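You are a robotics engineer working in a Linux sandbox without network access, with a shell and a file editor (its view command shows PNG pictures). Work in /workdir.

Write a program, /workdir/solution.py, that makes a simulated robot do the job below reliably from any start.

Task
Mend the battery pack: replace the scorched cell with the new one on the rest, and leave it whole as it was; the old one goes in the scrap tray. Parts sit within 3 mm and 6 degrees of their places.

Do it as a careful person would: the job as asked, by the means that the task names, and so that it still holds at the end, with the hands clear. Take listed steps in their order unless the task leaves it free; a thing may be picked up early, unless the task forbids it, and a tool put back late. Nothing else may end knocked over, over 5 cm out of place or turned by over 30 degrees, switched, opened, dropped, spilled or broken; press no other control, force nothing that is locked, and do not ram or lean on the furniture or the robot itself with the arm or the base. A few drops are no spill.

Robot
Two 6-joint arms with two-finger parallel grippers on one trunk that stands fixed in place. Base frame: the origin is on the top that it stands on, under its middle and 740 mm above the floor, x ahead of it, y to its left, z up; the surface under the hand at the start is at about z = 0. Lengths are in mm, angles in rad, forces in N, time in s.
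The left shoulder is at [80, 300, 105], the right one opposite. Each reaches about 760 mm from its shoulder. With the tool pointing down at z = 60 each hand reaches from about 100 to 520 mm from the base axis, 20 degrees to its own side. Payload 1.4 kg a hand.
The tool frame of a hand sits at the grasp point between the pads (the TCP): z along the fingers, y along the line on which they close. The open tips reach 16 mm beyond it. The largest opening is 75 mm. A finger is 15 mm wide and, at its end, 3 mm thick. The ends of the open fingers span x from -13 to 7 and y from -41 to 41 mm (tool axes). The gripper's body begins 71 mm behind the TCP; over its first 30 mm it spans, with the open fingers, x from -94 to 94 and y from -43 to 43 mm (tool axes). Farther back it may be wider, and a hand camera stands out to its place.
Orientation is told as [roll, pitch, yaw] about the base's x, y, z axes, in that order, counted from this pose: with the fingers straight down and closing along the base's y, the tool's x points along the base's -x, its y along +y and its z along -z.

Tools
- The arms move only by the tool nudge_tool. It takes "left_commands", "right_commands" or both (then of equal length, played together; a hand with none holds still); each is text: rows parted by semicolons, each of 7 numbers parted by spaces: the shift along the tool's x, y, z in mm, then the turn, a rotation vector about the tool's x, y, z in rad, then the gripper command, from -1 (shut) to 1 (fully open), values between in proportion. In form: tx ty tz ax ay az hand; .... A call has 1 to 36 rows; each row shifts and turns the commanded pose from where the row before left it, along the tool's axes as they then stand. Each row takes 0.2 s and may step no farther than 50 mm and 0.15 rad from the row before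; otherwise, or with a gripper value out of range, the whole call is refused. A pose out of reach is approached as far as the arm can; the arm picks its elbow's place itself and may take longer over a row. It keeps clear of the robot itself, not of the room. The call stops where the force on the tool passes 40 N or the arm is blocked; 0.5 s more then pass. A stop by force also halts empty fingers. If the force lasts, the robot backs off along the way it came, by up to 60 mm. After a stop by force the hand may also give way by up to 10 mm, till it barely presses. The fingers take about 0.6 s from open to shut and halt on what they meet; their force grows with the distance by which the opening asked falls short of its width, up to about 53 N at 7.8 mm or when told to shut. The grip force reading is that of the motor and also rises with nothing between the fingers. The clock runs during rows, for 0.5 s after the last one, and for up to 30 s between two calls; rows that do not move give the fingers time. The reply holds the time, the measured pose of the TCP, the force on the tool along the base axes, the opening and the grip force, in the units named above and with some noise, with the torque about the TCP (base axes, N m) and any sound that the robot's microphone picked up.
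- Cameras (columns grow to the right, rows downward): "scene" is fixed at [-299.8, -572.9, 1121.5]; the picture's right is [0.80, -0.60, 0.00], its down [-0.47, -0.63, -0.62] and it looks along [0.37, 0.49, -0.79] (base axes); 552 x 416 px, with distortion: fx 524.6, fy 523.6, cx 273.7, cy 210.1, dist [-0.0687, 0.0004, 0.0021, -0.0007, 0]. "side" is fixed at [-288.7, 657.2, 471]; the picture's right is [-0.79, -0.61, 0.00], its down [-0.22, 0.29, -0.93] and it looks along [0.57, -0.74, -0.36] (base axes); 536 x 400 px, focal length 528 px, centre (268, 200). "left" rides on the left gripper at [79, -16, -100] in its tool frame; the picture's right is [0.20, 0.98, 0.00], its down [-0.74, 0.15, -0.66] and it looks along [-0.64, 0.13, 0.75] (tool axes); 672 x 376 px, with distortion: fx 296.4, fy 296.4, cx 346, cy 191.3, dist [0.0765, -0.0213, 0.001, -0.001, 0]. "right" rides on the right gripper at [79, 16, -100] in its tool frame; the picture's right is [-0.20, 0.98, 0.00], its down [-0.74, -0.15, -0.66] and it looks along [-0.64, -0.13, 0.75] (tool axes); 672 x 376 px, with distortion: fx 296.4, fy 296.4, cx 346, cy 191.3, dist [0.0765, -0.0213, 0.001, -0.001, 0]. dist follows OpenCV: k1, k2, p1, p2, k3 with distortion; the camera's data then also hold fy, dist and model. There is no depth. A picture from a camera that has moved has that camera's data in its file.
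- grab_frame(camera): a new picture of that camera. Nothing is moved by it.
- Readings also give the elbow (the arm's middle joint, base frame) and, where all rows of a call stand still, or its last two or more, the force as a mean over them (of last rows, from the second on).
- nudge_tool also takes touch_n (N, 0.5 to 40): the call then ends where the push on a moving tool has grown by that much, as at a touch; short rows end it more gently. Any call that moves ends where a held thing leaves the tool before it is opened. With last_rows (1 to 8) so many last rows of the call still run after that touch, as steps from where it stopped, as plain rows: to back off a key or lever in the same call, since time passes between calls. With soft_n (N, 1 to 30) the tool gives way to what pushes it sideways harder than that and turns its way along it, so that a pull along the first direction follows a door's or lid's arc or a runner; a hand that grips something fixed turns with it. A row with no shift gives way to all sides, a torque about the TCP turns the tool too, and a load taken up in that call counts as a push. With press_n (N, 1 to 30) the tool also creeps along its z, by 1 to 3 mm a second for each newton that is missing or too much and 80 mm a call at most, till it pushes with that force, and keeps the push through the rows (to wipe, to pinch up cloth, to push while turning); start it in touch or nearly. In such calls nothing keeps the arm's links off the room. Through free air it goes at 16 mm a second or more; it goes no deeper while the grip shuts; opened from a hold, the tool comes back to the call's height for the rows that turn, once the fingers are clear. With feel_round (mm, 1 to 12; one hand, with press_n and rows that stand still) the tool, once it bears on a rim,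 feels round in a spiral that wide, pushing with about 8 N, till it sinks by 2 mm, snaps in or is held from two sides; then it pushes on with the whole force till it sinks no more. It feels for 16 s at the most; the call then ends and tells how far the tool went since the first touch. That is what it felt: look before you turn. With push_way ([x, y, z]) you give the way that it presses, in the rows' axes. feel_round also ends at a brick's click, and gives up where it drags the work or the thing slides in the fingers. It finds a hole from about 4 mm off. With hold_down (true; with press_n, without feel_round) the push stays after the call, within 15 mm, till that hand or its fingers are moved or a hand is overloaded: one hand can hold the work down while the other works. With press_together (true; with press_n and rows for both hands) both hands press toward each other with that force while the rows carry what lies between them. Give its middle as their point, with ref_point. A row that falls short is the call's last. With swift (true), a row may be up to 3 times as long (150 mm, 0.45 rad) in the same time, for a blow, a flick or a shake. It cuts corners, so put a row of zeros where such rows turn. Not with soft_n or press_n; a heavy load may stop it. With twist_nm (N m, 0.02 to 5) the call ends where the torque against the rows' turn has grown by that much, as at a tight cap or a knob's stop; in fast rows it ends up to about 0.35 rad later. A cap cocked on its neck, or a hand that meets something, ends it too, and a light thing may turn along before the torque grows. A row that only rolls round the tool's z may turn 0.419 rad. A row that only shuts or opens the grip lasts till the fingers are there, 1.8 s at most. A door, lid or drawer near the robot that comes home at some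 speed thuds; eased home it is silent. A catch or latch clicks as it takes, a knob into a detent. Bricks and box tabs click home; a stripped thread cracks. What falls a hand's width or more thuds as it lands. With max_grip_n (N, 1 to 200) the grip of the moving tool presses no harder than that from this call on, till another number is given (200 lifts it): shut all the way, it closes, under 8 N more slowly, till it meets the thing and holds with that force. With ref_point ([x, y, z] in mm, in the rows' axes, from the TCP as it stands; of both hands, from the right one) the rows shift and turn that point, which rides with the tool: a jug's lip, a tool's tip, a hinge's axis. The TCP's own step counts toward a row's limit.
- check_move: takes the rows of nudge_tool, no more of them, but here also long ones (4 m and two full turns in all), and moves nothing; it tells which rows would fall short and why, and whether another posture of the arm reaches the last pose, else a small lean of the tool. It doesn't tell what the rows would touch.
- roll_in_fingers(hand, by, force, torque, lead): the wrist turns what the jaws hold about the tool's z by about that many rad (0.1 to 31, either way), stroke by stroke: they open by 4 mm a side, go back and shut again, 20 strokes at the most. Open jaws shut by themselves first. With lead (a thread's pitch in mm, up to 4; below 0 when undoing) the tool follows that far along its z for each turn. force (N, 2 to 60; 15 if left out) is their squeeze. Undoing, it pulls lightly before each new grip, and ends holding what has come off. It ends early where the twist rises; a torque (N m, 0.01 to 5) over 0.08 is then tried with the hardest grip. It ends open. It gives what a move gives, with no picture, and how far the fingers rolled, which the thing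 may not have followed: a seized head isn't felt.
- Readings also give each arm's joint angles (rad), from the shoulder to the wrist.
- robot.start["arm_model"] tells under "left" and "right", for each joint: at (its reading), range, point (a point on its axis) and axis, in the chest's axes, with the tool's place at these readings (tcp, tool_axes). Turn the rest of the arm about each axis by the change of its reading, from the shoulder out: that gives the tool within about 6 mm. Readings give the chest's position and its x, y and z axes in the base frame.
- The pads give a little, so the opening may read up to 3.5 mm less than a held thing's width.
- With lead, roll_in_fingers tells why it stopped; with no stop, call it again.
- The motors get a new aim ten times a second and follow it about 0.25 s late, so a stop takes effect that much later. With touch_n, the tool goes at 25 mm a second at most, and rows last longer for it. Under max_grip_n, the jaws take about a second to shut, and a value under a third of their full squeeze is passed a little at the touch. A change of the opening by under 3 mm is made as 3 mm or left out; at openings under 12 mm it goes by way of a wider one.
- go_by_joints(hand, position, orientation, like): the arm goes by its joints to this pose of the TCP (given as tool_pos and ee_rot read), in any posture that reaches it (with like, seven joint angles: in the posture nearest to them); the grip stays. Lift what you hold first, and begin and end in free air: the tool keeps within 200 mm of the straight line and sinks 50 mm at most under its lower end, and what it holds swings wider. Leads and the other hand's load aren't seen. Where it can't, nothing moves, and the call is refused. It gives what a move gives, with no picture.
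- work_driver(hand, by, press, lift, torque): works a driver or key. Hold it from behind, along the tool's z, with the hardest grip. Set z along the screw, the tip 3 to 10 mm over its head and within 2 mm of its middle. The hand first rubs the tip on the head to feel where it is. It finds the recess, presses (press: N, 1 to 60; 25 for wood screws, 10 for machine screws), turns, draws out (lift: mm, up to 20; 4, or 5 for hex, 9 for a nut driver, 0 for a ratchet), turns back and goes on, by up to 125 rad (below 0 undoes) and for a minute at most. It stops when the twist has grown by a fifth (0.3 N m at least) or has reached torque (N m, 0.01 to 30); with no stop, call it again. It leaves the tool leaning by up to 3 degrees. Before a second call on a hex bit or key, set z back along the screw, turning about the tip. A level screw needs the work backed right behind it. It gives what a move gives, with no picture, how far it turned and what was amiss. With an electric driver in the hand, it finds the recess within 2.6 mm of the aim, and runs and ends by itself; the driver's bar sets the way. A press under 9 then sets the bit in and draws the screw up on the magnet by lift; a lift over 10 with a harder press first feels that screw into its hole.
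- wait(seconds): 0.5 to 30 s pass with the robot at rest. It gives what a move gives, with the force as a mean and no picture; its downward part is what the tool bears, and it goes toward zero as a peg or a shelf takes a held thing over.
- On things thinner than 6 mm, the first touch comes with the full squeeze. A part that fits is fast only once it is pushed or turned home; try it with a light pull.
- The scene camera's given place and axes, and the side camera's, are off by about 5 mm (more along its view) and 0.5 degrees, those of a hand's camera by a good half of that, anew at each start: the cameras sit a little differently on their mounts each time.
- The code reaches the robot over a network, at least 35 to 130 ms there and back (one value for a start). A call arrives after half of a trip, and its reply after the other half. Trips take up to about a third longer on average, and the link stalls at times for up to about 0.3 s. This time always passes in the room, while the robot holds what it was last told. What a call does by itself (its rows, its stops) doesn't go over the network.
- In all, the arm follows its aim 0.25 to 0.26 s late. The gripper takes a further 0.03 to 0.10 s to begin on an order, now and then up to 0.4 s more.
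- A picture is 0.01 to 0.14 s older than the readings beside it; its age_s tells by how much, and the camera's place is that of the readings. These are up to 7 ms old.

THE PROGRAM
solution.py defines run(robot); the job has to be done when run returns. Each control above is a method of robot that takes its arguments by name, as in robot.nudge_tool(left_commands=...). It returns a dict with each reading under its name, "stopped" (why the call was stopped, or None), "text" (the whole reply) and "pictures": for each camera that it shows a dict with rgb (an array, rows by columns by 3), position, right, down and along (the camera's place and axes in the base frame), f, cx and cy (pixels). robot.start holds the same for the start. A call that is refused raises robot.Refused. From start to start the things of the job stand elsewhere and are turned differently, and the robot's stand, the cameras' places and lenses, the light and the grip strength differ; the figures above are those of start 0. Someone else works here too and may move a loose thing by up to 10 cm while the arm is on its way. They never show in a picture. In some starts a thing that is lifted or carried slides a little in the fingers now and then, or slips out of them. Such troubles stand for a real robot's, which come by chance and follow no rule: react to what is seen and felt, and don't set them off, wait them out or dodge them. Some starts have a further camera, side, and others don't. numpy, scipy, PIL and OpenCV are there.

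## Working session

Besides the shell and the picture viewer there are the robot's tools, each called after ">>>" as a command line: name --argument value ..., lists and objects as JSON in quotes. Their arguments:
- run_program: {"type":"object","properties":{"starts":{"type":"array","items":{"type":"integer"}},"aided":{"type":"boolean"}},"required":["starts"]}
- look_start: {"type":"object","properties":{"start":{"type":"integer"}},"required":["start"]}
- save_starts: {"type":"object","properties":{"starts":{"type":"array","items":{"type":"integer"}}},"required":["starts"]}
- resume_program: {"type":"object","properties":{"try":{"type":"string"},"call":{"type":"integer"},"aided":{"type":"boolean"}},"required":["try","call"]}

Start 0 reads:
t: 0.0
left_tool_pos: [398.7, 292.9, 116.2]
left_ee_rot: [-0.017, 0.002, 0.008]
left_force: [-0.4, -0.7, 0.3]
left_wrist_torque: [-0.01, -0.06, -0.02]
left_gripper_width: 75.2
left_grasp_force: 0.1
left_joint angles: [0.01, 0.435, 0.0, 1.33, 1.379, 1.553, 0.017]
left_elbow: [191.0, 298.9, 345.1]
right_tool_pos: [400.6, -293.0, 122.8]
right_ee_rot: [0.021, 0.003, -0.009]
right_force: [-0.1, 0.5, -0.7]
right_wrist_torque: [0.03, 0.02, -0.01]
right_gripper_width: 75.2
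right_grasp_force: 0.0
right_joint angles: [0.009, 0.447, 0.0, 1.286, 1.412, 1.55, 0.016]
right_elbow: [194.0, -299.1, 342.9]
chest position: [0.2, 0.2, 105.0]
chest axes: [[1.0, 0.0, 0.0], [0.0, 1.0, 0.0], [0.0, 0.0, 1.0]]
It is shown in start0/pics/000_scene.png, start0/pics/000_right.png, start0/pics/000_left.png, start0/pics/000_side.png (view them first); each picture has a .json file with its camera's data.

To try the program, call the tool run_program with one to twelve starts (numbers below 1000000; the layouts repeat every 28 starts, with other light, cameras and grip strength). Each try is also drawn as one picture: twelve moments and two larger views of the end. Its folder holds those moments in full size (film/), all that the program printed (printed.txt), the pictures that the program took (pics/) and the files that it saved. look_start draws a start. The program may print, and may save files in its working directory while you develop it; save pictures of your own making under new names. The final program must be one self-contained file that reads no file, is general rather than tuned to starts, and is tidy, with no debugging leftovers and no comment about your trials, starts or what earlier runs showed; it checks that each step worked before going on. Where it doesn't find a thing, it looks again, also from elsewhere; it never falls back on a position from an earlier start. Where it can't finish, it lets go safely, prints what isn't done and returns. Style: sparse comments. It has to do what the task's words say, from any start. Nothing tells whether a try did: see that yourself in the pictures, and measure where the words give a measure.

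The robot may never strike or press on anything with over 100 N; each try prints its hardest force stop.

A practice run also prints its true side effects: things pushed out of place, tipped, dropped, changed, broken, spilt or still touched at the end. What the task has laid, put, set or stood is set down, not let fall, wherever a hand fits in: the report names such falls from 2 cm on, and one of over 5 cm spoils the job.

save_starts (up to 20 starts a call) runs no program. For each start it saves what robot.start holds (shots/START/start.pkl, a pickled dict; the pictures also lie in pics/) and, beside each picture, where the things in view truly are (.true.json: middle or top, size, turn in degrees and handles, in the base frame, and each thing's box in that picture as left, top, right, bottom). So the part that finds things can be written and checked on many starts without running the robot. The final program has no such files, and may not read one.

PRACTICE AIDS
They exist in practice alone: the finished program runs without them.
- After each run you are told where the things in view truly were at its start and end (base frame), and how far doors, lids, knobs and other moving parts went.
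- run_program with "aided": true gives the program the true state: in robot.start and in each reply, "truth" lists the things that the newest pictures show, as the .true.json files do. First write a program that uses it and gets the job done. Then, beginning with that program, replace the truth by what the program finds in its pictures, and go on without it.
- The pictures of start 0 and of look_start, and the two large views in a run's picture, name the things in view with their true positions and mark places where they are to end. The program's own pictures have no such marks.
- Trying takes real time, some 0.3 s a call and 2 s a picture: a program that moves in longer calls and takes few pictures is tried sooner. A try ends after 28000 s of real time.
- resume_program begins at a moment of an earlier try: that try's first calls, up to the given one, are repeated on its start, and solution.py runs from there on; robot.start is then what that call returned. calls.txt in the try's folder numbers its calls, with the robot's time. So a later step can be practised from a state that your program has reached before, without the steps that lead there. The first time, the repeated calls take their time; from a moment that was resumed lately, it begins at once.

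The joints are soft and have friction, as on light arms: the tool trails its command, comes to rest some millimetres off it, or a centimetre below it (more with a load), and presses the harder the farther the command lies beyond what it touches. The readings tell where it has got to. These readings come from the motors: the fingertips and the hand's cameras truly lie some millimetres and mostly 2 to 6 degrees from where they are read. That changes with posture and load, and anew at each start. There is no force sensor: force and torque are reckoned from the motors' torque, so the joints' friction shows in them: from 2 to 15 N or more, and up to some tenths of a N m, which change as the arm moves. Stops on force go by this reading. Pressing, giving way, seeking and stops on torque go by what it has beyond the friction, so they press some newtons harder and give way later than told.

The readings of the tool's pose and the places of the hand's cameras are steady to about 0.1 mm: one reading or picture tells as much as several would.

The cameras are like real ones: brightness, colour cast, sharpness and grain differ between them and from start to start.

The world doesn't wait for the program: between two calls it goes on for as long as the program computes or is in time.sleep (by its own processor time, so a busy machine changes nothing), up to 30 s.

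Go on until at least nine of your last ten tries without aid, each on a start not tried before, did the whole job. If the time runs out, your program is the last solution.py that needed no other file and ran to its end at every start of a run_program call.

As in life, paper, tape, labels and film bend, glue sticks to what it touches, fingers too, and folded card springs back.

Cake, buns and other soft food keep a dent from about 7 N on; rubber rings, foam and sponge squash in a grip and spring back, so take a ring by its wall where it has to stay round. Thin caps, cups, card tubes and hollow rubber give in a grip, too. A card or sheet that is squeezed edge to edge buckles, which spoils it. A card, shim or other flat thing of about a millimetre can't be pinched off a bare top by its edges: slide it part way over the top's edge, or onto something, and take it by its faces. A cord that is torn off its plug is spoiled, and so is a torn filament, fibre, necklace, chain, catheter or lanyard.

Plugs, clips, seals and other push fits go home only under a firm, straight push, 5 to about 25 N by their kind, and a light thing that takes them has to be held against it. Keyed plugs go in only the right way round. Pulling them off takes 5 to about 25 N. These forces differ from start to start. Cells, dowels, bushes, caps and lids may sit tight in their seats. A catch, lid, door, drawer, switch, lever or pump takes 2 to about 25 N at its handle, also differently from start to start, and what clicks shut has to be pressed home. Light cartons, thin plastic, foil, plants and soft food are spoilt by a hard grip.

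```bash
cd /workdir; ls -laR . | head -50; cat start0/pics/*.json; nproc; free -g; python3 -c "import cv2, scipy, numpy; print(cv2.__version__, scipy.__version__, numpy.__version__)"; pip list 2>/dev/null
```

```text
.:
total 16
drwxr-xr-x  4 agent agent 4096 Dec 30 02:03 .
drwxr-xr-x 22 root  root  4096 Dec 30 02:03 ..
drwxr-xr-x  2 agent agent 4096 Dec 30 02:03 pics
drwxr-xr-x  3 agent agent 4096 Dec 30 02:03 start0

./pics:
total 8
drwxr-xr-x 2 agent agent 4096 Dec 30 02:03 .
drwxr-xr-x 4 agent agent 4096 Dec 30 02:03 ..

./start0:
total 12
drwxr-xr-x 3 agent agent 4096 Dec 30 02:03 .
drwxr-xr-x 4 agent agent 4096 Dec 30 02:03 ..
drwxr-xr-x 2 agent agent 4096 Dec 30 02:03 pics

./start0/pics:
total 1344
drwxr-xr-x 2 agent agent   4096 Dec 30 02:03 .
drwxr-xr-x 3 agent agent   4096 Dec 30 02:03 ..
-rw-r--r-- 1 agent agent    271 Jan  1  1970 000_left.json
-rw-r--r-- 1 agent agent 263238 Jan  1  1970 000_left.png
-rw-r--r-- 1 agent agent    272 Jan  1  1970 000_right.json
-rw-r--r-- 1 agent agent 340103 Jan  1  1970 000_right.png
-rw-r--r-- 1 agent agent    276 Jan  1  1970 000_scene.json
-rw-r--r-- 1 agent agent 396338 Jan  1  1970 000_scene.png
-rw-r--r-- 1 agent agent    195 Jan  1  1970 000_side.json
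-rw-r--r-- 1 agent agent 341902 Jan  1  1970 000_side.png
{"position": [320.4, 277.1, 216.7], "right": [-0.2107, 0.9774, -0.0176], "down": [0.738, 0.1709, 0.6528], "along": [0.641, 0.1246, -0.7574], "f": 296.4, "cx": 346.0, "cy": 191.3, "fy": 296.4, "dist": [0.0765, -0.0213, 0.001, -0.001, 0], "model": "radial", "age_s": 0.043}{"position": [321.4, -278.9, 224.0], "right": [0.2117, 0.9772, 0.0198], "down": [0.739, -0.1732, 0.651], "along": [0.6395, -0.1231, -0.7588], "f": 296.4, "cx": 346.0, "cy": 191.3, "fy": 296.4, "dist": [0.0765, -0.0213, 0.001, -0.001, 0], "model": "radial", "age_s": 0.032}{"position": [-299.8, -572.9, 1121.5], "right": [0.802, -0.5973, 0.0], "down": [-0.4706, -0.6319, -0.6158], "along": [0.3679, 0.4939, -0.7879], "f": 524.6, "cx": 273.7, "cy": 210.1, "fy": 523.6, "dist": [-0.0687, 0.0004, 0.0021, -0.0007, 0], "model": "radial", "age_s": 0.035}{"position": [-288.7, 657.2, 471.0], "right": [-0.7915, -0.6111, 0.0], "down": [-0.2224, 0.2881, -0.9314], "along": [0.5692, -0.7372, -0.364], "f": 528.3, "cx": 268.0, "cy": 200.0, "age_s": 0.05}2
               total        used        free      shared  buff/cache   available
Mem:               3           0           3           0           0           3
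Swap:              0           0           0
4.12.0 1.16.1 2.3.5
```

View /workdir/start0/pics/000_scene.png

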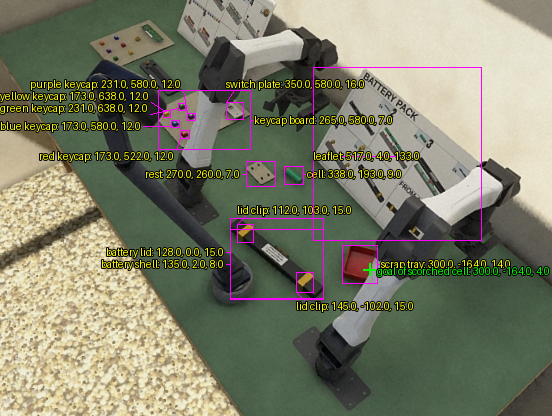

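View /workdir/start0/pics/000_right.png

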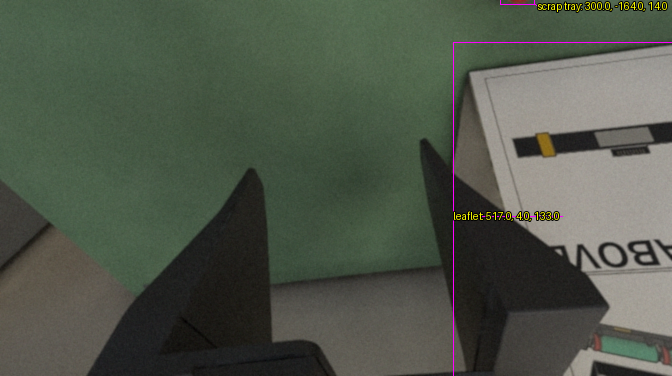

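View /workdir/start0/pics/000_left.png

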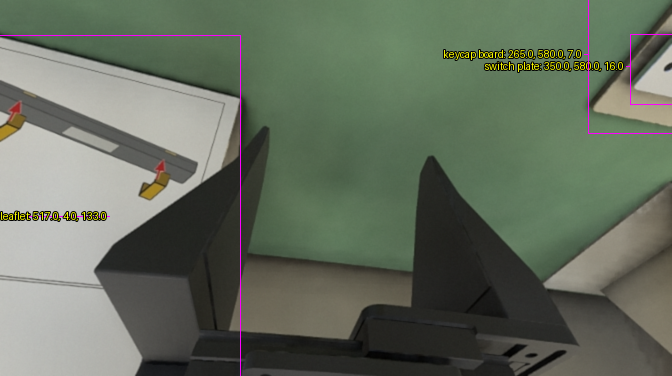

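View /workdir/start0/pics/000_side.png

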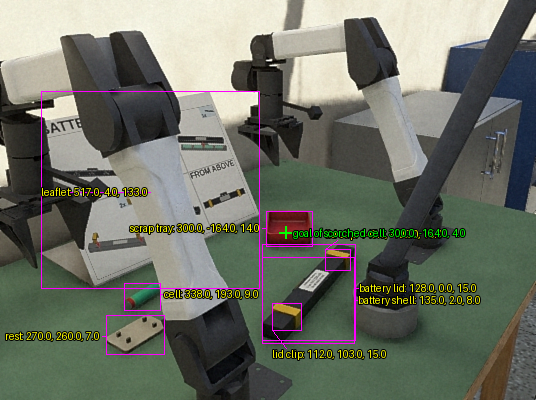

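>>> save_starts --starts '[0,1,2,3,4,5,6,7,8,9,10,11,12,13,14,15,16,17,18,19]'

```text
shots/0: start.pkl, pics/000_scene.true.json, pics/000_right.true.json, pics/000_left.true.json, pics/000_side.true.json
shots/1: start.pkl, pics/000_scene.true.json, pics/000_right.true.json, pics/000_left.true.json, pics/000_side.true.json
shots/2: start.pkl, pics/000_scene.true.json, pics/000_right.true.json, pics/000_left.true.json, pics/000_side.true.json
shots/3: start.pkl, pics/000_scene.true.json, pics/000_right.true.json, pics/000_left.true.json, pics/000_side.true.json
shots/4: start.pkl, pics/000_scene.true.json, pics/000_right.true.json, pics/000_left.true.json, pics/000_side.true.json
shots/5: start.pkl, pics/000_scene.true.json, pics/000_right.true.json, pics/000_left.true.json, pics/000_side.true.json
shots/6: start.pkl, pics/000_scene.true.json, pics/000_right.true.json, pics/000_left.true.json, pics/000_side.true.json
shots/7: start.pkl, pics/000_scene.true.json, pics/000_right.true.json, pics/000_left.true.json, pics/000_side.true.json
shots/8: start.pkl, pics/000_scene.true.json, pics/000_right.true.json, pics/000_left.true.json, pics/000_side.true.json
shots/9: start.pkl, pics/000_scene.true.json, pics/000_right.true.json, pics/000_left.true.json, pics/000_side.true.json
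shots/10: start.pkl, pics/000_scene.true.json, pics/000_right.true.json, pics/000_left.true.json, pics/000_side.true.json
shots/11: start.pkl, pics/000_scene.true.json, pics/000_right.true.json, pics/000_left.true.json, pics/000_side.true.json
shots/12: start.pkl, pics/000_scene.true.json, pics/000_right.true.json, pics/000_left.true.json, pics/000_side.true.json
shots/13: start.pkl, pics/000_scene.true.json, pics/000_right.true.json, pics/000_left.true.json, pics/000_side.true.json
shots/14: start.pkl, pics/000_scene.true.json, pics/000_right.true.json, pics/000_left.true.json, pics/000_side.true.json
shots/15: start.pkl, pics/000_scene.true.json, pics/000_right.true.json, pics/000_left.true.json, pics/000_side.true.json
shots/16: start.pkl, pics/000_scene.true.json, pics/000_right.true.json, pics/000_left.true.json, pics/000_side.true.json
shots/17: start.pkl, pics/000_scene.true.json, pics/000_right.true.json, pics/000_left.true.json, pics/000_side.true.json
shots/18: start.pkl, pics/000_scene.true.json, pics/000_right.true.json, pics/000_left.true.json, pics/000_side.true.json
shots/19: start.pkl, pics/000_scene.true.json, pics/000_right.true.json, pics/000_left.true.json, pics/000_side.true.json
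```

>>> save_starts --starts '[20,21,22,23,24,25,26,27]'

```text
shots/20: start.pkl, pics/000_scene.true.json, pics/000_right.true.json, pics/000_left.true.json, pics/000_side.true.json
shots/21: start.pkl, pics/000_scene.true.json, pics/000_right.true.json, pics/000_left.true.json, pics/000_side.true.json
shots/22: start.pkl, pics/000_scene.true.json, pics/000_right.true.json, pics/000_left.true.json, pics/000_side.true.json
shots/23: start.pkl, pics/000_scene.true.json, pics/000_right.true.json, pics/000_left.true.json, pics/000_side.true.json
shots/24: start.pkl, pics/000_scene.true.json, pics/000_right.true.json, pics/000_left.true.json, pics/000_side.true.json
shots/25: start.pkl, pics/000_scene.true.json, pics/000_right.true.json, pics/000_left.true.json, pics/000_side.true.json
shots/26: start.pkl, pics/000_scene.true.json, pics/000_right.true.json, pics/000_left.true.json, pics/000_side.true.json
shots/27: start.pkl, pics/000_scene.true.json, pics/000_right.true.json, pics/000_left.true.json, pics/000_side.true.json
```

```bash
cd /workdir; ls shots/0 shots/0/pics; cat shots/0/pics/000_scene.true.json; echo; python3 -c "
import pickle
d=pickle.load(open('shots/0/start.pkl','rb'))
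for k,v in d.items():
    if k!='pictures': print(k, v)
for k,v in d['pictures'].items(): print(k, {a:(b if a!='rgb' else b.shape) for a,b in v.items()})
"
```

```text
shots/0:
pics
start.pkl

shots/0/pics:
000_left.json
000_left.png
000_left.true.json
000_right.json
000_right.png
000_right.true.json
000_scene.json
000_scene.png
000_scene.true.json
000_side.json
000_side.png
000_side.true.json
{"time_s": 0.0, "things": [{"name": "battery shell", "centre": [135.0, 2.0, 8.0], "size": [296.0, 47.0, 16.0], "yaw": -81.0, "tilt": 0, "foot_top_z": [0.0, 16.0], "box": [230, 229, 323, 299]}, {"name": "cell", "centre": [338.0, 193.0, 9.0], "size": [65.0, 18.0, 18.0], "yaw": 94.0, "tilt": 0, "foot_top_z": [0.0, 18.0], "box": [284, 166, 303, 184]}, {"name": "battery lid", "centre": [128.0, 0.0, 15.0], "size": [296.0, 34.0, 19.0], "yaw": -81.0, "tilt": 0, "foot_top_z": [6.0, 25.0], "box": [230, 218, 323, 298]}, {"name": "lid clip", "centre": [112.0, 103.0, 15.0], "size": [18.0, 41.0, 26.0], "yaw": -81.0, "tilt": 0, "foot_top_z": [2.0, 28.0], "box": [237, 224, 253, 242]}, {"name": "lid clip", "centre": [145.0, -102.0, 15.0], "size": [18.0, 41.0, 26.0], "yaw": -81.0, "tilt": 0, "foot_top_z": [2.0, 28.0], "box": [296, 272, 313, 292]}, {"name": "scrap tray", "top": [300.0, -164.0, 4.0], "size": [110.0, 80.0], "yaw": -54.0}, {"name": "rest", "centre": [270.0, 260.0, 7.0], "size": [80.0, 50.0, 14.0], "yaw": -90.0, "tilt": 0, "foot_top_z": [0.0, 14.0], "box": [246, 161, 275, 186]}, {"name": "scrap tray", "centre": [300.0, -164.0, 14.0], "size": [120.0, 90.0, 28.0], "yaw": -54.0, "tilt": 0, "foot_top_z": [0.0, 28.0], "box": [342, 245, 377, 283]}, {"name": "switch plate", "centre": [350.0, 580.0, 16.0], "size": [194.0, 34.0, 4.0], "yaw": -90.0, "tilt": 0, "foot_top_z": [14.0, 18.0], "box": [226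, 102, 243, 119]}, {"name": "leaflet", "centre": [517.0, 4.0, 133.0], "size": [420.0, 193.0, 265.0], "yaw": -93.0, "tilt": 0, "foot_top_z": [0.0, 265.0], "box": [313, 67, 481, 240]}, {"name": "keycap board", "centre": [265.0, 580.0, 7.0], "size": [200.0, 250.0, 14.0], "yaw": -90.0, "tilt": 0, "foot_top_z": [0.0, 14.0], "box": [158, 90, 250, 149]}, {"name": "red keycap", "centre": [173.0, 522.0, 12.0], "size": [18.0, 18.0, 12.0], "yaw": -90.0, "tilt": 0, "foot_top_z": [6.0, 18.0], "box": [180, 130, 189, 138]}, {"name": "purple keycap", "centre": [231.0, 580.0, 12.0], "size": [18.0, 18.0, 12.0], "yaw": -90.0, "tilt": 0, "foot_top_z": [6.0, 18.0], "box": [187, 113, 195, 120]}, {"name": "blue keycap", "centre": [173.0, 580.0, 12.0], "size": [18.0, 18.0, 12.0], "yaw": -90.0, "tilt": 0, "foot_top_z": [6.0, 18.0], "box": [171, 120, 179, 127]}, {"name": "green keycap", "centre": [231.0, 638.0, 12.0], "size": [18.0, 18.0, 12.0], "yaw": -90.0, "tilt": 0, "foot_top_z": [6.0, 18.0], "box": [178, 103, 185, 110]}, {"name": "yellow keycap", "centre": [173.0, 638.0, 12.0], "size": [18.0, 18.0, 12.0], "yaw": -90.0, "tilt": 0, "foot_top_z": [6.0, 18.0], "box": [163, 110, 170, 117]}]}
stopped None
text t: 0.0
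left_tool_pos: [398.7, 292.9, 116.2]
left_ee_rot: [-0.017, 0.002, 0.008]
left_force: [-0.4, -0.7, 0.3]
left_wrist_torque: [-0.01, -0.06, -0.02]
left_gripper_width: 75.2
left_grasp_force: 0.1
left_joint angles: [0.01, 0.435, 0.0, 1.33, 1.379, 1.553, 0.017]
left_elbow: [191.0, 298.9, 345.1]
right_tool_pos: [400.6, -293.0, 122.8]
right_ee_rot: [0.021, 0.003, -0.009]
right_force: [-0.1, 0.5, -0.7]
right_wrist_torque: [0.03, 0.02, -0.01]
right_gripper_width: 75.2
right_grasp_force: 0.0
right_joint angles: [0.009, 0.447, 0.0, 1.286, 1.412, 1.55, 0.016]
right_elbow: [194.0, -299.1, 342.9]
chest position: [0.2, 0.2, 105.0]
chest axes: [[1.0, 0.0, 0.0], [0.0, 1.0, 0.0], [0.0, 0.0, 1.0]]
t 0.0
left_tool_pos [398.7, 292.9, 116.2]
left_ee_rot [-0.017, 0.002, 0.008]
left_force [-0.4, -0.7, 0.3]
left_wrist_torque [-0.01, -0.06, -0.02]
left_gripper_width 75.2
left_grasp_force 0.1
left_joint angles [0.01, 0.435, 0.0, 1.33, 1.379, 1.553, 0.017]
left_elbow [191.0, 298.9, 345.1]
right_tool_pos [400.6, -293.0, 122.8]
right_ee_rot [0.021, 0.003, -0.009]
right_force [-0.1, 0.5, -0.7]
right_wrist_torque [0.03, 0.02, -0.01]
right_gripper_width 75.2
right_grasp_force 0.0
right_joint angles [0.009, 0.447, 0.0, 1.286, 1.412, 1.55, 0.016]
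right_elbow [194.0, -299.1, 342.9]
chest position [0.2, 0.2, 105.0]
chest axes [[1.0, 0.0, 0.0], [0.0, 1.0, 0.0], [0.0, 0.0, 1.0]]
arm_model {'left': {'at': [0.00977, 0.43424, 0.0, 1.32977, 1.37864, 1.55247, 0.01833], 'range': [[-2.58309, 3.01942], [-1.53589, 2.05949], [0.0, 0.0], [0.03491, 3.05433], [-1.53589, 1.53589], [0.03491, 3.10669], [-2.05949, 2.05949]], 'point': [[60.0, 300.0, -40.9], [80.0, 299.8, 0.0], [80.0, 299.8, 0.0], [191.1, 298.7, 239.5], [443.0, 296.2, 251.4], [482.4, 295.8, 177.3], [442.9, 295.6, 142.1]], 'axis': [[0.0, 0.0, -1.0], [0.0098, 1.0, 0.0], [0.0, 0.0, 0.0], [0.0098, 1.0, 0.0], [0.0098, 1.0, 0.0], [1.0, -0.0098, -0.0011], [0.0012, 0.0182, 0.9998]], 'slides': [False, False, False, False, False, False, False], 'tcp': [398.7, 292.8, 11.2], 'tool_axes': [[-1.0, -0.0084, 0.0014], [-0.0085, 0.9998, -0.0182], [-0.0012, -0.0182, -0.9998]]}, 'right': {'at': [0.00838, 0.44611, 0.0, 1.28613, 1.41249, 1.54985, 0.01658], 'range': [[-2.58309, 3.01942], [-1.53589, 2.05949], [0.0, 0.0], [0.03491, 3.05433], [-1.53589, 1.53589], [0.03491, 3.10669], [-2.05949, 2.05949]], 'point': [[60.0, -300.0, -40.9], [80.0, -299.8, 0.0], [80.0, -299.8, 0.0], [193.9, -298.9, 238.2], [445.3, -296.8, 258.1], [484.6, -296.5, 183.9], [445.0, -296.0, 148.8]], 'axis': [[0.0, 0.0, 1.0], [-0.0084, 1.0, 0.0], [0.0, 0.0, 0.0], [-0.0084, 1.0, 0.0], [-0.0084, 1.0, 0.0], [-1.0, -0.0084, 0.003], [-0.0032, 0.0209, -0.9998]], 'slides': [False, False, False, False, False, False, False], 'tcp': [400.6, -293.0, 17.9], 'tool_axes': [[-1.0, 0.0082, 0.0034], [0.0082, 0.9998, 0.0208], [-0.0032, 0.0209, -0.9998]]}}
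scene {'position': array([-299.8, -572.9, 1121.5]), 'right': array([ 0.802 , -0.5973,  0.    ]), 'down': array([-0.4706, -0.6319, -0.6158]), 'along': array([ 0.3679,  0.4939, -0.7879]), 'f': 524.6, 'cx': 273.7, 'cy': 210.1, 'fy': 523.6, 'dist': array([-0.0687,  0.0004,  0.0021, -0.0007,  0.    ]), 'model': 'radial', 'age_s': 0.035, 'rgb': (416, 552, 3)}
right {'position': array([ 321.4, -278.9,  224. ]), 'right': array([0.2117, 0.9772, 0.0198]), 'down': array([ 0.739 , -0.1732,  0.651 ]), 'along': array([ 0.6395, -0.1231, -0.7588]), 'f': 296.4, 'cx': 346.0, 'cy': 191.3, 'fy': 296.4, 'dist': array([ 0.0765, -0.0213,  0.001 , -0.001 ,  0.    ]), 'model': 'radial', 'age_s': 0.032, 'rgb': (376, 672, 3)}
left {'position': array([320.4, 277.1, 216.7]), 'right': array([-0.2107,  0.9774, -0.0176]), 'down': array([0.738 , 0.1709, 0.6528]), 'along': array([ 0.641 ,  0.1246, -0.7574]), 'f': 296.4, 'cx': 346.0, 'cy': 191.3, 'fy': 296.4, 'dist': array([ 0.0765, -0.0213,  0.001 , -0.001 ,  0.    ]), 'model': 'radial', 'age_s': 0.043, 'rgb': (376, 672, 3)}
side {'position': array([-288.7,  657.2,  471. ]), 'right': array([-0.7915, -0.6111,  0.    ]), 'down': array([-0.2224,  0.2881, -0.9314]), 'along': array([ 0.5692, -0.7372, -0.364 ]), 'f': 528.3, 'cx': 268.0, 'cy': 200.0, 'age_s': 0.05, 'rgb': (400, 536, 3)}
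```

```bash
cd /workdir; python3 -c "
import json,glob
for s in range(28):
    d=json.load(open(f'shots/{s}/pics/000_scene.true.json'))
    print(s, type(d))
    break
"
mkdir -p v; python3 -c "
import cv2,numpy as np,pickle
for g in range(7):
    ims=[]
    for s in range(g*4,g*4+4):
        d=pickle.load(open(f'/workdir/shots/{s}/start.pkl','rb'))
        im=d['pictures']['scene']['rgb'][:,:,::-1]
        print(s,im.shape,list(d['pictures']), d['pictures']['scene']['position'], d['pictures']['scene']['f'])
        im=cv2.resize(im,(920,690),interpolation=cv2.INTER_CUBIC)
        cv2.putText(im,str(s),(10,30),0,1,(0,0,255),2)
        ims.append(im)
    cv2.imwrite(f'/workdir/v/sc{g}.png',np.vstack([np.hstack(ims[:2]),np.hstack(ims[2:])]))
"
```

```text
0 <class 'dict'>
0 (416, 552, 3) ['scene', 'right', 'left', 'side'] [-299.8 -572.9 1121.5] 524.6
1 (416, 552, 3) ['scene', 'right', 'left', 'side'] [-365.1  525.1 1117.6] 524.6
2 (416, 552, 3) ['scene', 'right', 'left', 'side'] [-309.9  656.3  942.7] 524.6
3 (416, 552, 3) ['scene', 'right', 'left', 'side'] [-282.  -175.9  832. ] 524.6
4 (416, 552, 3) ['scene', 'right', 'left', 'side'] [-211.4 1075.5 1199.4] 524.6
5 (416, 552, 3) ['scene', 'right', 'left', 'side'] [-191.   109.9  866.9] 497.8
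6 (416, 552, 3) ['scene', 'right', 'left', 'side'] [-92.2 387.6 787.2] 524.6
7 (416, 552, 3) ['scene', 'right', 'left', 'side'] [-382.9   67.5  670.4] 499.0
8 (416, 552, 3) ['scene', 'right', 'left', 'side'] [ 626.5 -705.8 1022.5] 524.6
9 (416, 552, 3) ['scene', 'right', 'left', 'side'] [-671.4  171.2  843.2] 524.6
10 (416, 552, 3) ['scene', 'right', 'left', 'side'] [-124.2  291.2  845.2] 524.6
11 (416, 552, 3) ['scene', 'right', 'left', 'side'] [  -2.1 1024.3  822.5] 524.6
12 (416, 552, 3) ['scene', 'right', 'left', 'side'] [ -126.3 -1683.1  1402.1] 524.6
13 (416, 552, 3) ['scene', 'right', 'left', 'side'] [-355.5  232.2  722.7] 524.6
14 (416, 552, 3) ['scene', 'right', 'left', 'side'] [-214.6  236.7  753.9] 421.4
15 (416, 552, 3) ['scene', 'right', 'left', 'side'] [-129.3  405.6  814.8] 524.6
16 (416, 552, 3) ['scene', 'right', 'left', 'side'] [-331.1  782.8  827.7] 524.6
17 (416, 552, 3) ['scene', 'right', 'left', 'side'] [622.7 287.8 894.4] 462.0
18 (416, 552, 3) ['scene', 'right', 'left', 'side'] [   49.5 -1064.7   805.5] 524.6
19 (416, 552, 3) ['scene', 'right', 'left', 'side'] [ -87.6 -589.4 1050.9] 524.6
20 (416, 552, 3) ['scene', 'right', 'left', 'side'] [134.3 689.1 647.2] 524.6
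21 (416, 552, 3) ['scene', 'right', 'left', 'side'] [1381.5  375.4  779.1] 524.6
22 (416, 552, 3) ['scene', 'right', 'left', 'side'] [ 385.1 -698.7  853.9] 524.6
23 (416, 552, 3) ['scene', 'right', 'left', 'side'] [-204.3 -480.9  756.9] 524.6
24 (416, 552, 3) ['scene', 'right', 'left', 'side'] [-290.1  382.7  823.2] 524.6
25 (416, 552, 3) ['scene', 'right', 'left', 'side'] [-50.6 857.9 934.6] 524.6
26 (416, 552, 3) ['scene', 'right', 'left', 'side'] [ 36.4 589.3 897.5] 498.1
27 (416, 552, 3) ['scene', 'right', 'left', 'side'] [622.2 447.1 737.6] 524.6
```

View /workdir/v/sc0.png

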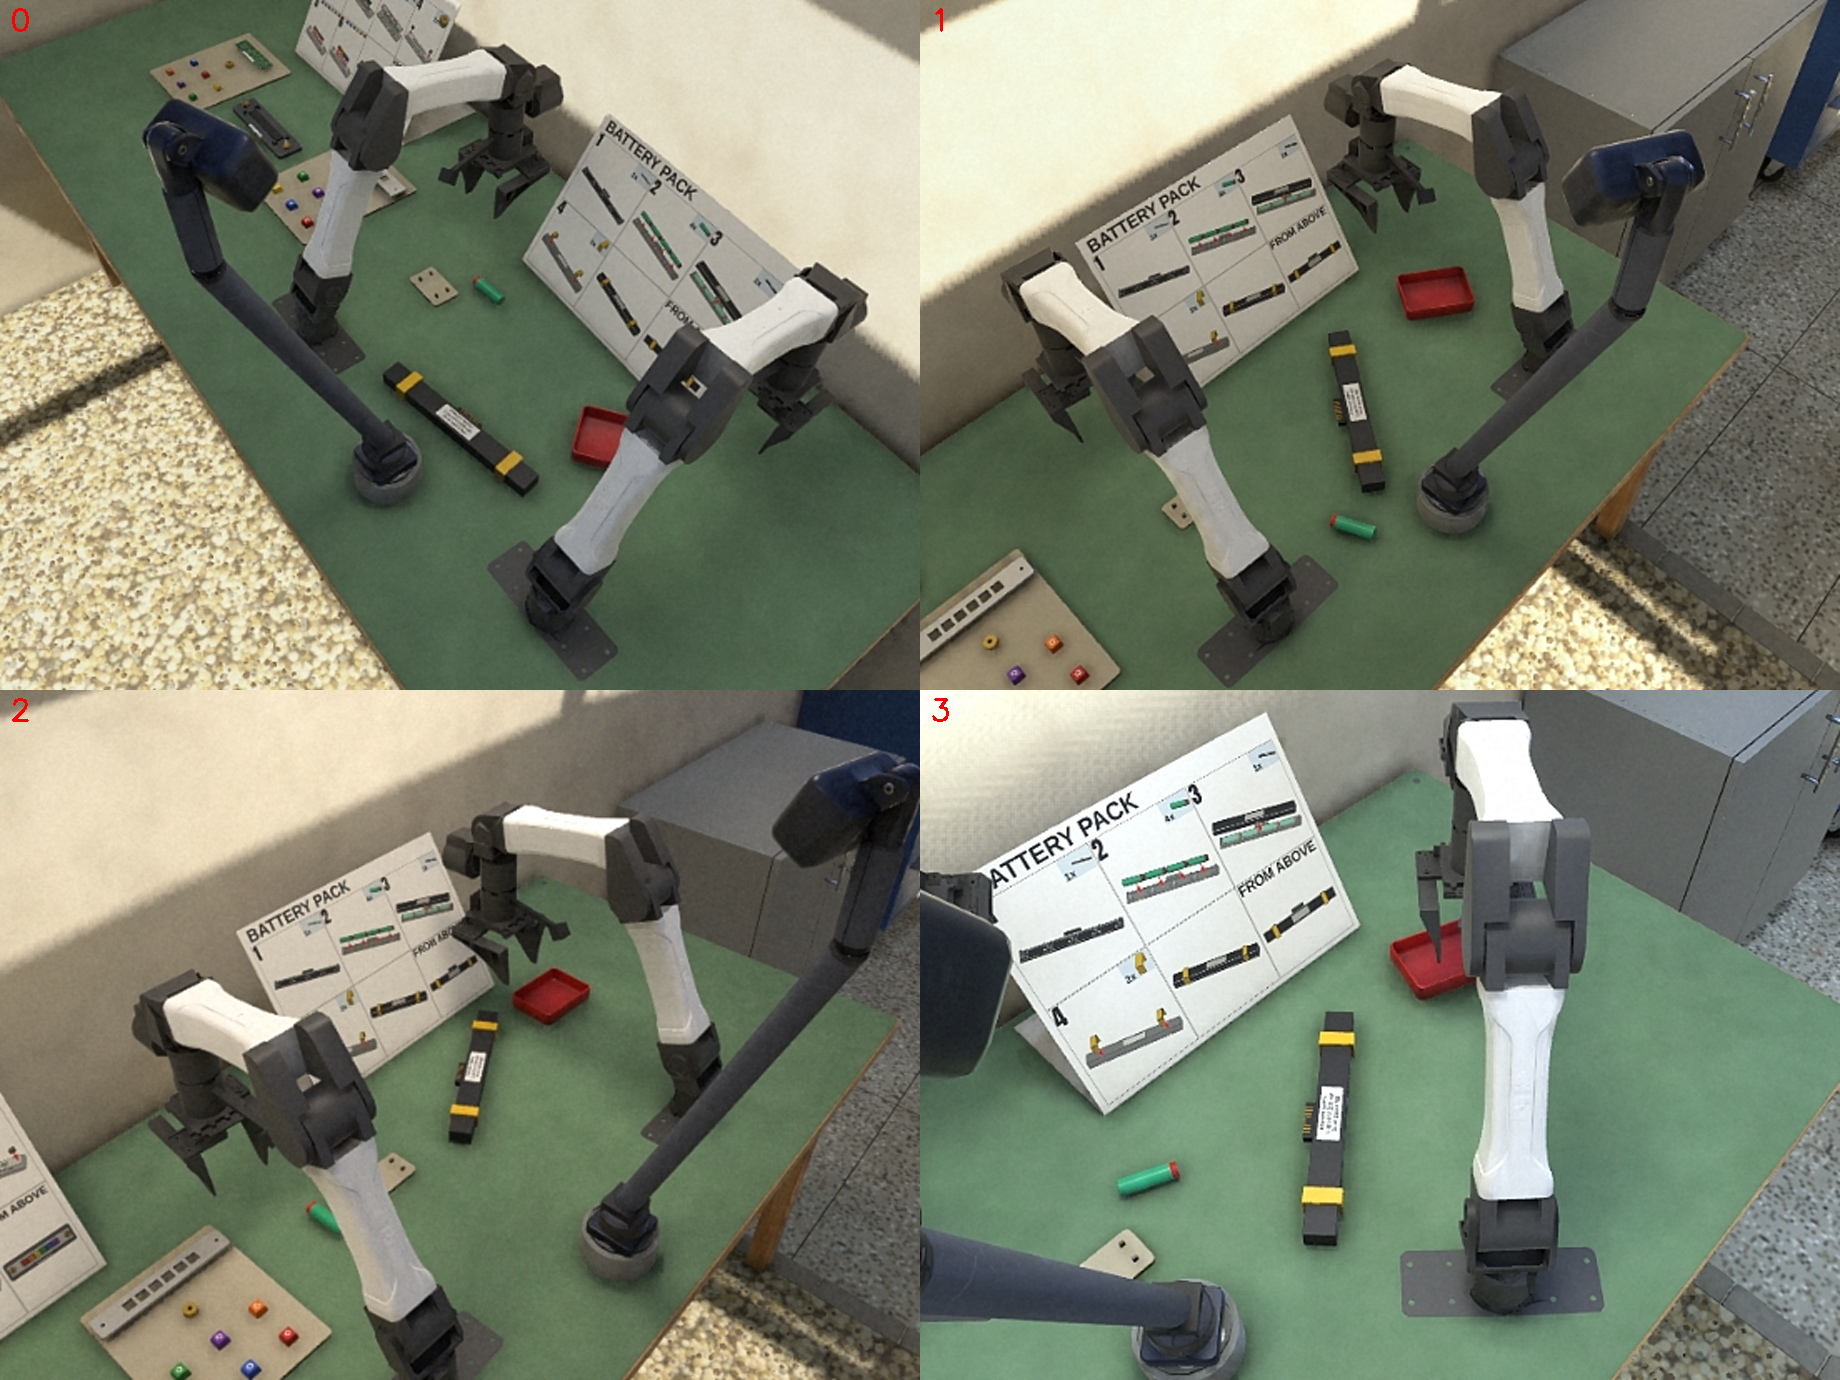

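View /workdir/v/sc1.png

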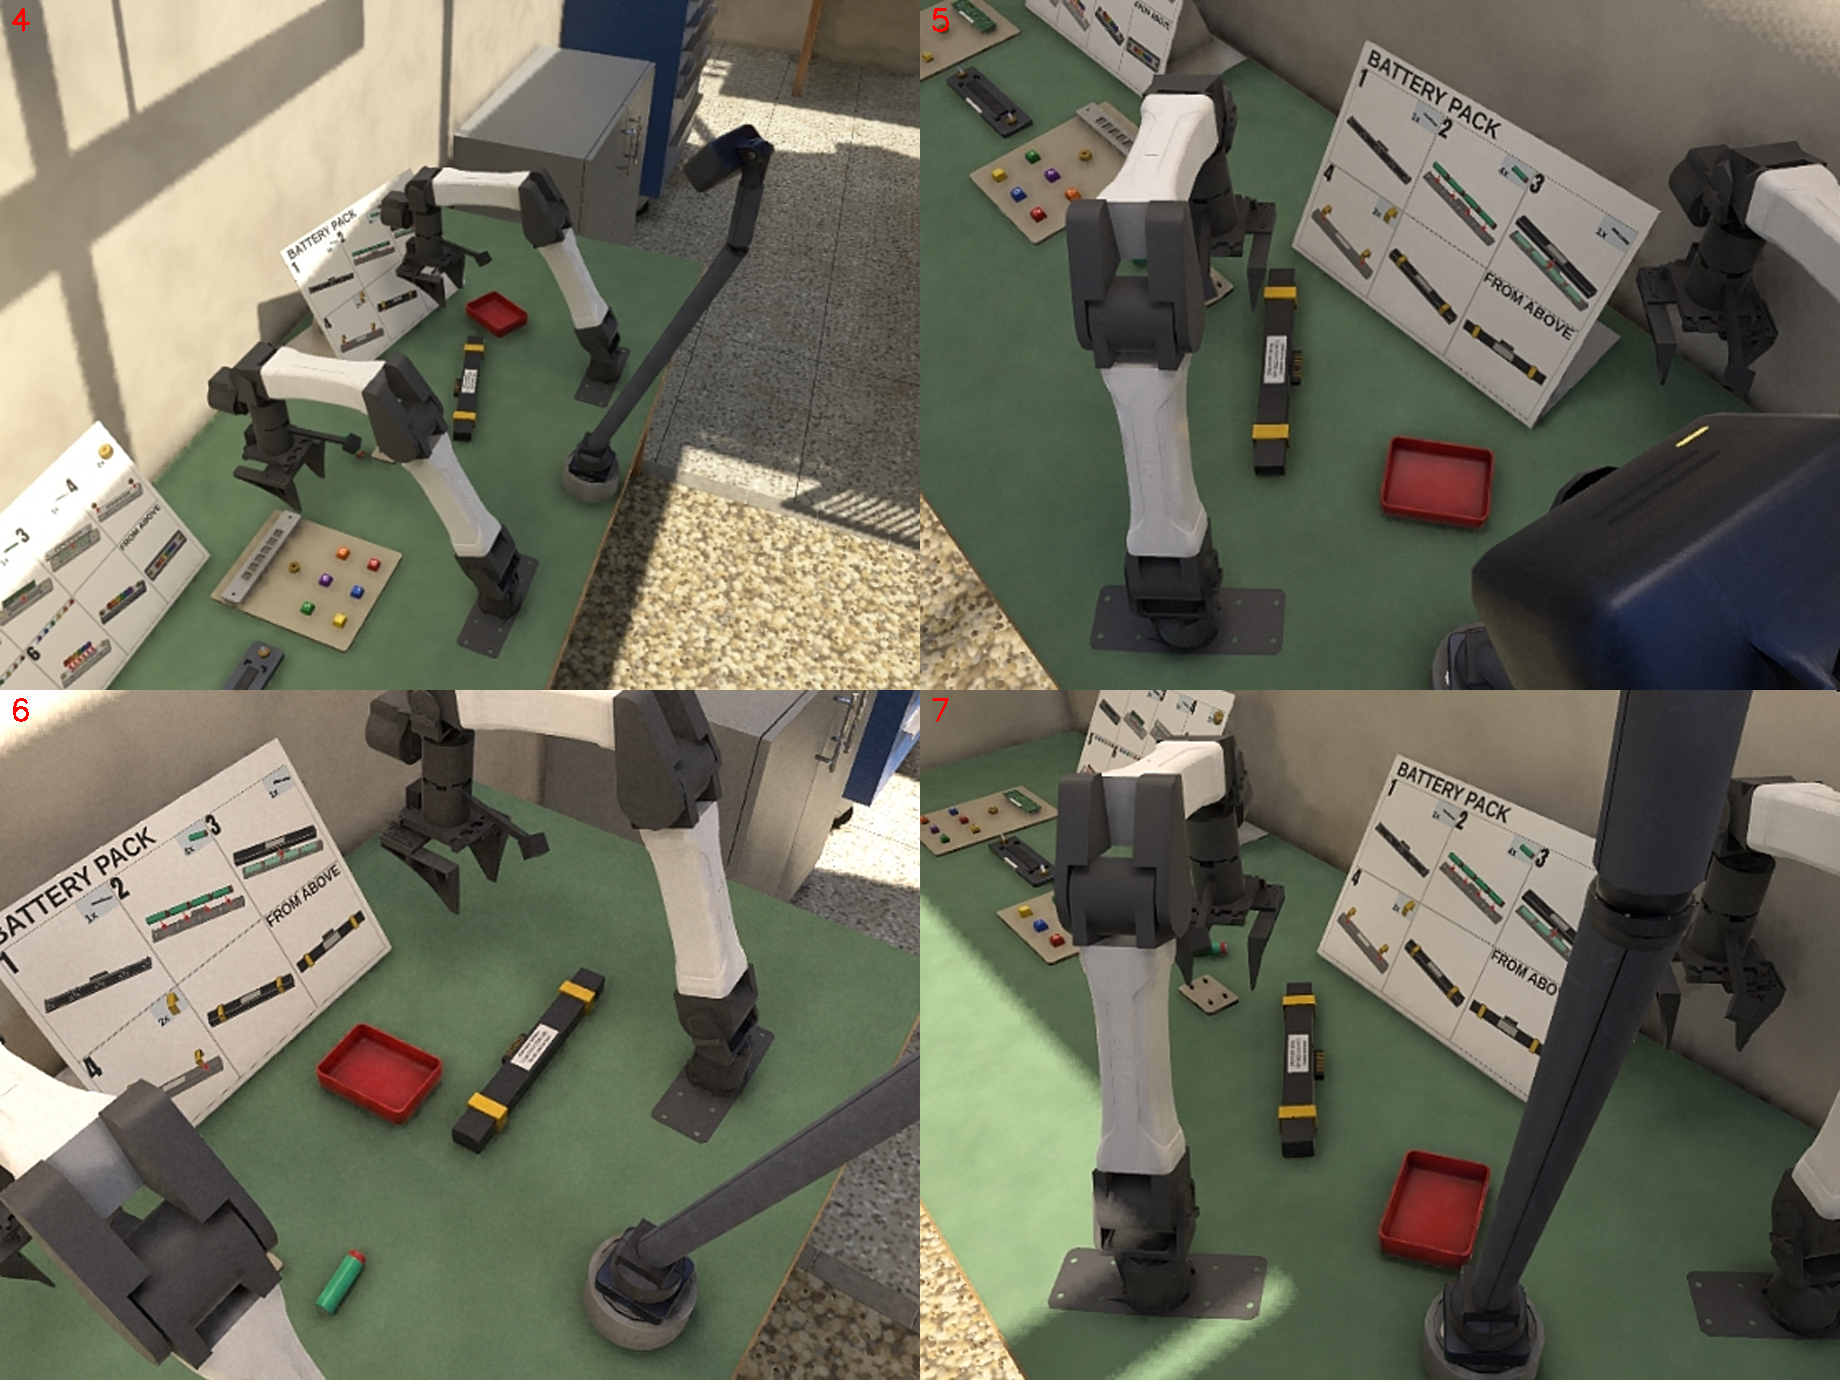

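```bash
cd /workdir; python3 -c "
import json,glob
for s in range(28):
    T={}
    for c in ['scene','side','left','right']:
        d=json.load(open(f'shots/{s}/pics/000_{c}.true.json'))
        for t in d['things']:
            if 'centre' in t: T[(t['name'],tuple(t['centre']))]=t
    print(s)
    o=[]
    for k,t in sorted(T.items()):
        if any(w in k[0] for w in ['cell','battery','lid clip','scrap','rest','leaflet']): print('   ',t['name'],t['centre'],t['size'],t['yaw'],t['tilt'])
        else: o.append(t['name'])
    print('    other:',sorted(set(o)))
" > truth.txt; head -70 truth.txt
```

```text
0
    battery lid [128.0, 0.0, 15.0] [296.0, 34.0, 19.0] -81.0 0
    battery shell [135.0, 2.0, 8.0] [296.0, 47.0, 16.0] -81.0 0
    cell [338.0, 193.0, 9.0] [65.0, 18.0, 18.0] 94.0 0
    leaflet [517.0, 4.0, 133.0] [420.0, 193.0, 265.0] -93.0 0
    lid clip [112.0, 103.0, 15.0] [18.0, 41.0, 26.0] -81.0 0
    lid clip [145.0, -102.0, 15.0] [18.0, 41.0, 26.0] -81.0 0
    rest [270.0, 260.0, 7.0] [80.0, 50.0, 14.0] -90.0 0
    scrap tray [300.0, -164.0, 14.0] [120.0, 90.0, 28.0] -54.0 0
    other: ['blue keycap', 'green keycap', 'keycap board', 'purple keycap', 'red keycap', 'switch plate', 'yellow keycap']
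1
    battery lid [217.0, -20.0, 15.0] [296.0, 34.0, 19.0] -35.0 0
    battery shell [221.0, -15.0, 8.0] [296.0, 47.0, 16.0] -35.0 0
    cell [72.0, 129.0, 9.0] [65.0, 18.0, 18.0] 25.0 0
    leaflet [523.0, -34.0, 133.0] [420.0, 193.0, 265.0] -89.0 0
    lid clip [132.0, 39.0, 15.0] [18.0, 41.0, 26.0] -35.0 0
    lid clip [303.0, -79.0, 15.0] [18.0, 41.0, 26.0] -35.0 0
    rest [270.0, 260.0, 7.0] [80.0, 50.0, 14.0] -90.0 0
    scrap tray [286.0, -288.0, 14.0] [120.0, 90.0, 28.0] -125.0 0
    other: ['blue keycap', 'keycap board', 'orange keycap', 'purple keycap', 'red keycap', 'switch plate', 'thumb nut']
2
    battery lid [362.0, -137.0, 15.0] [296.0, 34.0, 19.0] -58.0 0
    battery shell [368.0, -134.0, 8.0] [296.0, 47.0, 16.0] -58.0 0
    cell [323.0, 219.0, 9.0] [65.0, 18.0, 18.0] 2.0 0
    leaflet [592.0, -139.0, 133.0] [420.0, 193.0, 265.0] -89.0 0
    lid clip [308.0, -48.0, 15.0] [18.0, 41.0, 26.0] -58.0 0
    lid clip [417.0, -226.0, 15.0] [18.0, 41.0, 26.0] -58.0 0
    rest [320.0, 110.0, 7.0] [80.0, 50.0, 14.0] -90.0 0
    scrap tray [391.0, -379.0, 14.0] [120.0, 90.0, 28.0] -93.0 0
    other: ['blue keycap', 'keycap board', 'orange keycap', 'purple keycap', 'red keycap', 'switch plate', 'thumb nut']
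3
    battery lid [250.0, -128.0, 15.0] [296.0, 34.0, 19.0] -3.0 0
    battery shell [251.0, -122.0, 8.0] [296.0, 47.0, 16.0] -3.0 0
    cell [179.0, 66.0, 9.0] [65.0, 18.0, 18.0] -69.0 0
    leaflet [483.0, 53.0, 133.0] [420.0, 193.0, 265.0] -44.0 0
    lid clip [146.0, -122.0, 15.0] [18.0, 41.0, 26.0] -3.0 0
    lid clip [354.0, -134.0, 15.0] [18.0, 41.0, 26.0] -3.0 0
    rest [78.0, 92.0, 7.0] [80.0, 50.0, 14.0] -45.0 0
    scrap tray [494.0, -271.0, 14.0] [120.0, 90.0, 28.0] -65.0 0
    other: []
4
    battery lid [298.0, -147.0, 15.0] [296.0, 34.0, 19.0] -73.0 0
    battery shell [304.0, -145.0, 8.0] [296.0, 47.0, 16.0] -73.0 0
    cell [433.0, 94.0, 9.0] [65.0, 18.0, 18.0] 151.0 0
    leaflet [586.0, -301.0, 133.0] [420.0, 193.0, 265.0] -102.0 0
    lid clip [267.0, -48.0, 15.0] [18.0, 41.0, 26.0] -73.0 0
    lid clip [329.0, -246.0, 15.0] [18.0, 41.0, 26.0] -73.0 0
    scrap tray [333.0, -389.0, 14.0] [120.0, 90.0, 28.0] 152.0 0
    other: ['blue keycap', 'green keycap', 'keycap board', 'orange keycap', 'purple keycap', 'red keycap', 'switch plate', 'thumb nut']
5
    battery lid [377.0, 233.0, 15.0] [296.0, 34.0, 19.0] -178.0 0
    battery shell [377.0, 227.0, 8.0] [296.0, 47.0, 16.0] -178.0 0
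    cell [561.0, 416.0, 9.0] [65.0, 18.0, 18.0] -73.0 0
    leaflet [509.0, 11.0, 133.0] [420.0, 193.0, 265.0] -133.0 0
    lid clip [273.0, 230.0, 15.0] [18.0, 41.0, 26.0] -178.0 0
    lid clip [481.0, 236.0, 15.0] [18.0, 41.0, 26.0] -178.0 0
    rest [516.0, 346.0, 7.0] [80.0, 50.0, 14.0] -135.0 0
    scrap tray [218.0, 37.0, 14.0] [120.0, 90.0, 28.0] -98.0 0
    other: ['orange keycap', 'red keycap']
6
    battery lid [243.0, -195.0, 15.0] [296.0, 34.0, 19.0] -87.0 0
    battery shell [250.0, -195.0, 8.0] [296.0, 47.0, 16.0] -87.0 0
    cell [236.0, 154.0, 9.0] [65.0, 18.0, 18.0] -81.0 0
    leaflet [591.0, -34.0, 133.0] [420.0, 193.0, 265.0] -89.0 0
    lid clip [237.0, -91.0, 15.0] [18.0, 41.0, 26.0] -87.0 0
    lid clip [249.0, -299.0, 15.0] [18.0, 41.0, 26.0] -87.0 0
    rest [320.0, 210.0, 7.0] [80.0, 50.0, 14.0] -90.0 0
    scrap tray [369.0, -66.0, 14.0] [120.0, 90.0, 28.0] 4.0 0
    other: ['keycap board', 'orange keycap', 'switch plate']
7
```

```bash
cd /workdir; python3 -c "
import json,glob
for s in range(28):
    T={}
    for c in ['scene','side','left','right']:
        d=json.load(open(f'shots/{s}/pics/000_{c}.true.json'))
        for t in d['things']:
            if 'centre' in t: T[(t['name'],tuple(t['centre']))]=t
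    o=[];L=''
    for k,t in sorted(T.items()):
        if any(w in k[0] for w in ['cell','battery lid','scrap','rest','leaflet']): L+=' | %s %d %d %d y%d'%(t['name'].split()[-1],*t['centre'],t['yaw'])
        elif 'keycap board' in k[0]:  L+=' | kb %d %d y%d'%(*t['centre'][:2],t['yaw'])
        elif not any(w in k[0] for w in ['keycap','clip','shell','switch','thumb']): o.append(t['name'])
    print(s,L,o)
"
```

```text
0  | lid 128 0 15 y-81 | cell 338 193 9 y94 | kb 265 580 y-90 | leaflet 517 4 133 y-93 | rest 270 260 7 y-90 | tray 300 -164 14 y-54 []
1  | lid 217 -20 15 y-35 | cell 72 129 9 y25 | kb 265 580 y-90 | leaflet 523 -34 133 y-89 | rest 270 260 7 y-90 | tray 286 -288 14 y-125 []
2  | lid 362 -137 15 y-58 | cell 323 219 9 y2 | kb 315 430 y-90 | leaflet 592 -139 133 y-89 | rest 320 110 7 y-90 | tray 391 -379 14 y-93 []
3  | lid 250 -128 15 y-3 | cell 179 66 9 y-69 | leaflet 483 53 133 y-44 | rest 78 92 7 y-45 | tray 494 -271 14 y-65 []
4  | lid 298 -147 15 y-73 | cell 433 94 9 y151 | kb 365 380 y-90 | leaflet 586 -301 133 y-102 | tray 333 -389 14 y152 []
5  | lid 377 233 15 y-178 | cell 561 416 9 y-73 | leaflet 509 11 133 y-133 | rest 516 346 7 y-135 | tray 218 37 14 y-98 []
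6  | lid 243 -195 15 y-87 | cell 236 154 9 y-81 | kb 315 530 y-90 | leaflet 591 -34 133 y-89 | rest 320 210 7 y-90 | tray 369 -66 14 y4 []
7  | lid 374 204 15 y-173 | cell 617 374 9 y-77 | leaflet 533 -3 133 y-138 | rest 516 346 7 y-135 | tray 152 39 14 y167 []
8  | lid 460 37 15 y-89 | cell 435 239 9 y60 | kb 365 480 y-90 | rest 370 160 7 y-90 | tray 357 -220 14 y33 []
9  | lid 353 -54 15 y-47 | cell 166 -139 9 y-74 | leaflet 499 37 133 y-46 | rest 78 92 7 y-45 | tray 278 -229 14 y-83 []
10  | lid 302 -134 15 y-119 | cell 324 131 9 y-133 | kb 365 480 y-90 | leaflet 584 -147 133 y-81 | rest 226 154 7 y-124 | tray 325 -386 14 y-90 ['keypad case']
11  | lid 409 172 15 y-66 | cell 189 244 9 y92 | leaflet 629 238 133 y-90 | rest 370 460 7 y-90 | tray 454 -89 14 y-103 []
12  | lid 411 -14 15 y-119 | cell 518 329 9 y-139 | kb 365 580 y-90 | leaflet 635 -27 133 y-92 | rest 370 260 7 y-90 | tray 388 -283 14 y-65 []
13  | lid 372 209 15 y-170 | cell 440 405 9 y-48 | leaflet 520 2 133 y-140 | rest 516 346 7 y-135 | tray 152 71 14 y-87 []
14  | lid 278 -110 15 y-13 | cell 150 136 9 y162 | leaflet 454 53 133 y-42 | rest 78 92 7 y-45 | tray 473 -271 14 y-24 []
15  | lid 270 -229 15 y-114 | cell 279 -13 9 y153 | kb 365 380 y-90 | leaflet 548 -220 133 y-89 | leaflet 634 620 133 y-90 | rest 370 60 7 y-90 | tray 354 -490 14 y-106 ['keypad case']
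16  | lid 424 -178 15 y-113 | cell 296 -38 9 y8 | kb 365 380 y-90 | tray 211 -339 14 y111 []
17  | lid 276 -155 15 y-94 | cell 305 143 9 y-160 | kb 365 380 y-90 | leaflet 588 -308 133 y-104 | rest 370 60 7 y-90 | tray 286 -439 14 y-115 []
18  | lid 328 -127 15 y-143 | cell 426 155 9 y-25 | kb 365 380 y-90 | leaflet 634 -190 133 y-90 | rest 370 60 7 y-90 | tray 353 -374 14 y31 ['keypad case']
19  | lid 300 162 15 y-79 | cell 358 389 9 y51 | leaflet 545 10 133 y-134 | rest 516 346 7 y-135 | tray 172 12 14 y-155 []
20  | lid 475 85 15 y-91 | cell 253 189 12 y0 | kb 365 480 y-90 | rest 290 152 7 y-109 | tray 236 -136 14 y-137 []
21  | lid 377 64 15 y174 | cell 653 -138 9 y-141 | leaflet 558 -295 133 y179 | tray 350 -98 14 y155 []
22  | lid 234 -312 15 y-111 | cell 436 -311 9 y-63 | kb 365 280 y-90 | tray 405 -453 14 y-178 []
23  | lid 298 -54 15 y-157 | cell 409 142 15 y110 | kb 315 430 y-90 | leaflet 592 -186 133 y-91 | rest 397 107 7 y-69 | tray 250 -239 14 y1 []
24  | lid 162 -79 15 y-80 | cell 360 -63 9 y176 | kb 315 430 y-90 | leaflet 525 -211 133 y-86 | leaflet 584 670 133 y-90 | rest 320 110 7 y-90 | tray 306 -298 14 y95 []
25  | lid 194 -80 15 y-52 | cell 288 212 9 y111 | kb 365 480 y-90 | rest 370 160 7 y-90 | tray 397 -297 14 y-80 []
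26  | lid 183 -33 15 y-60 | cell 508 320 9 y-29 | kb 365 580 y-90 | leaflet 585 -40 133 y-103 | rest 370 260 7 y-90 | tray 369 -202 14 y103 []
27  | lid 419 -124 15 y-93 | cell 366 144 9 y-49 | kb 365 580 y-90 | leaflet 610 -89 133 y-95 | rest 370 260 7 y-90 | tray 239 -152 14 y-121 []
```

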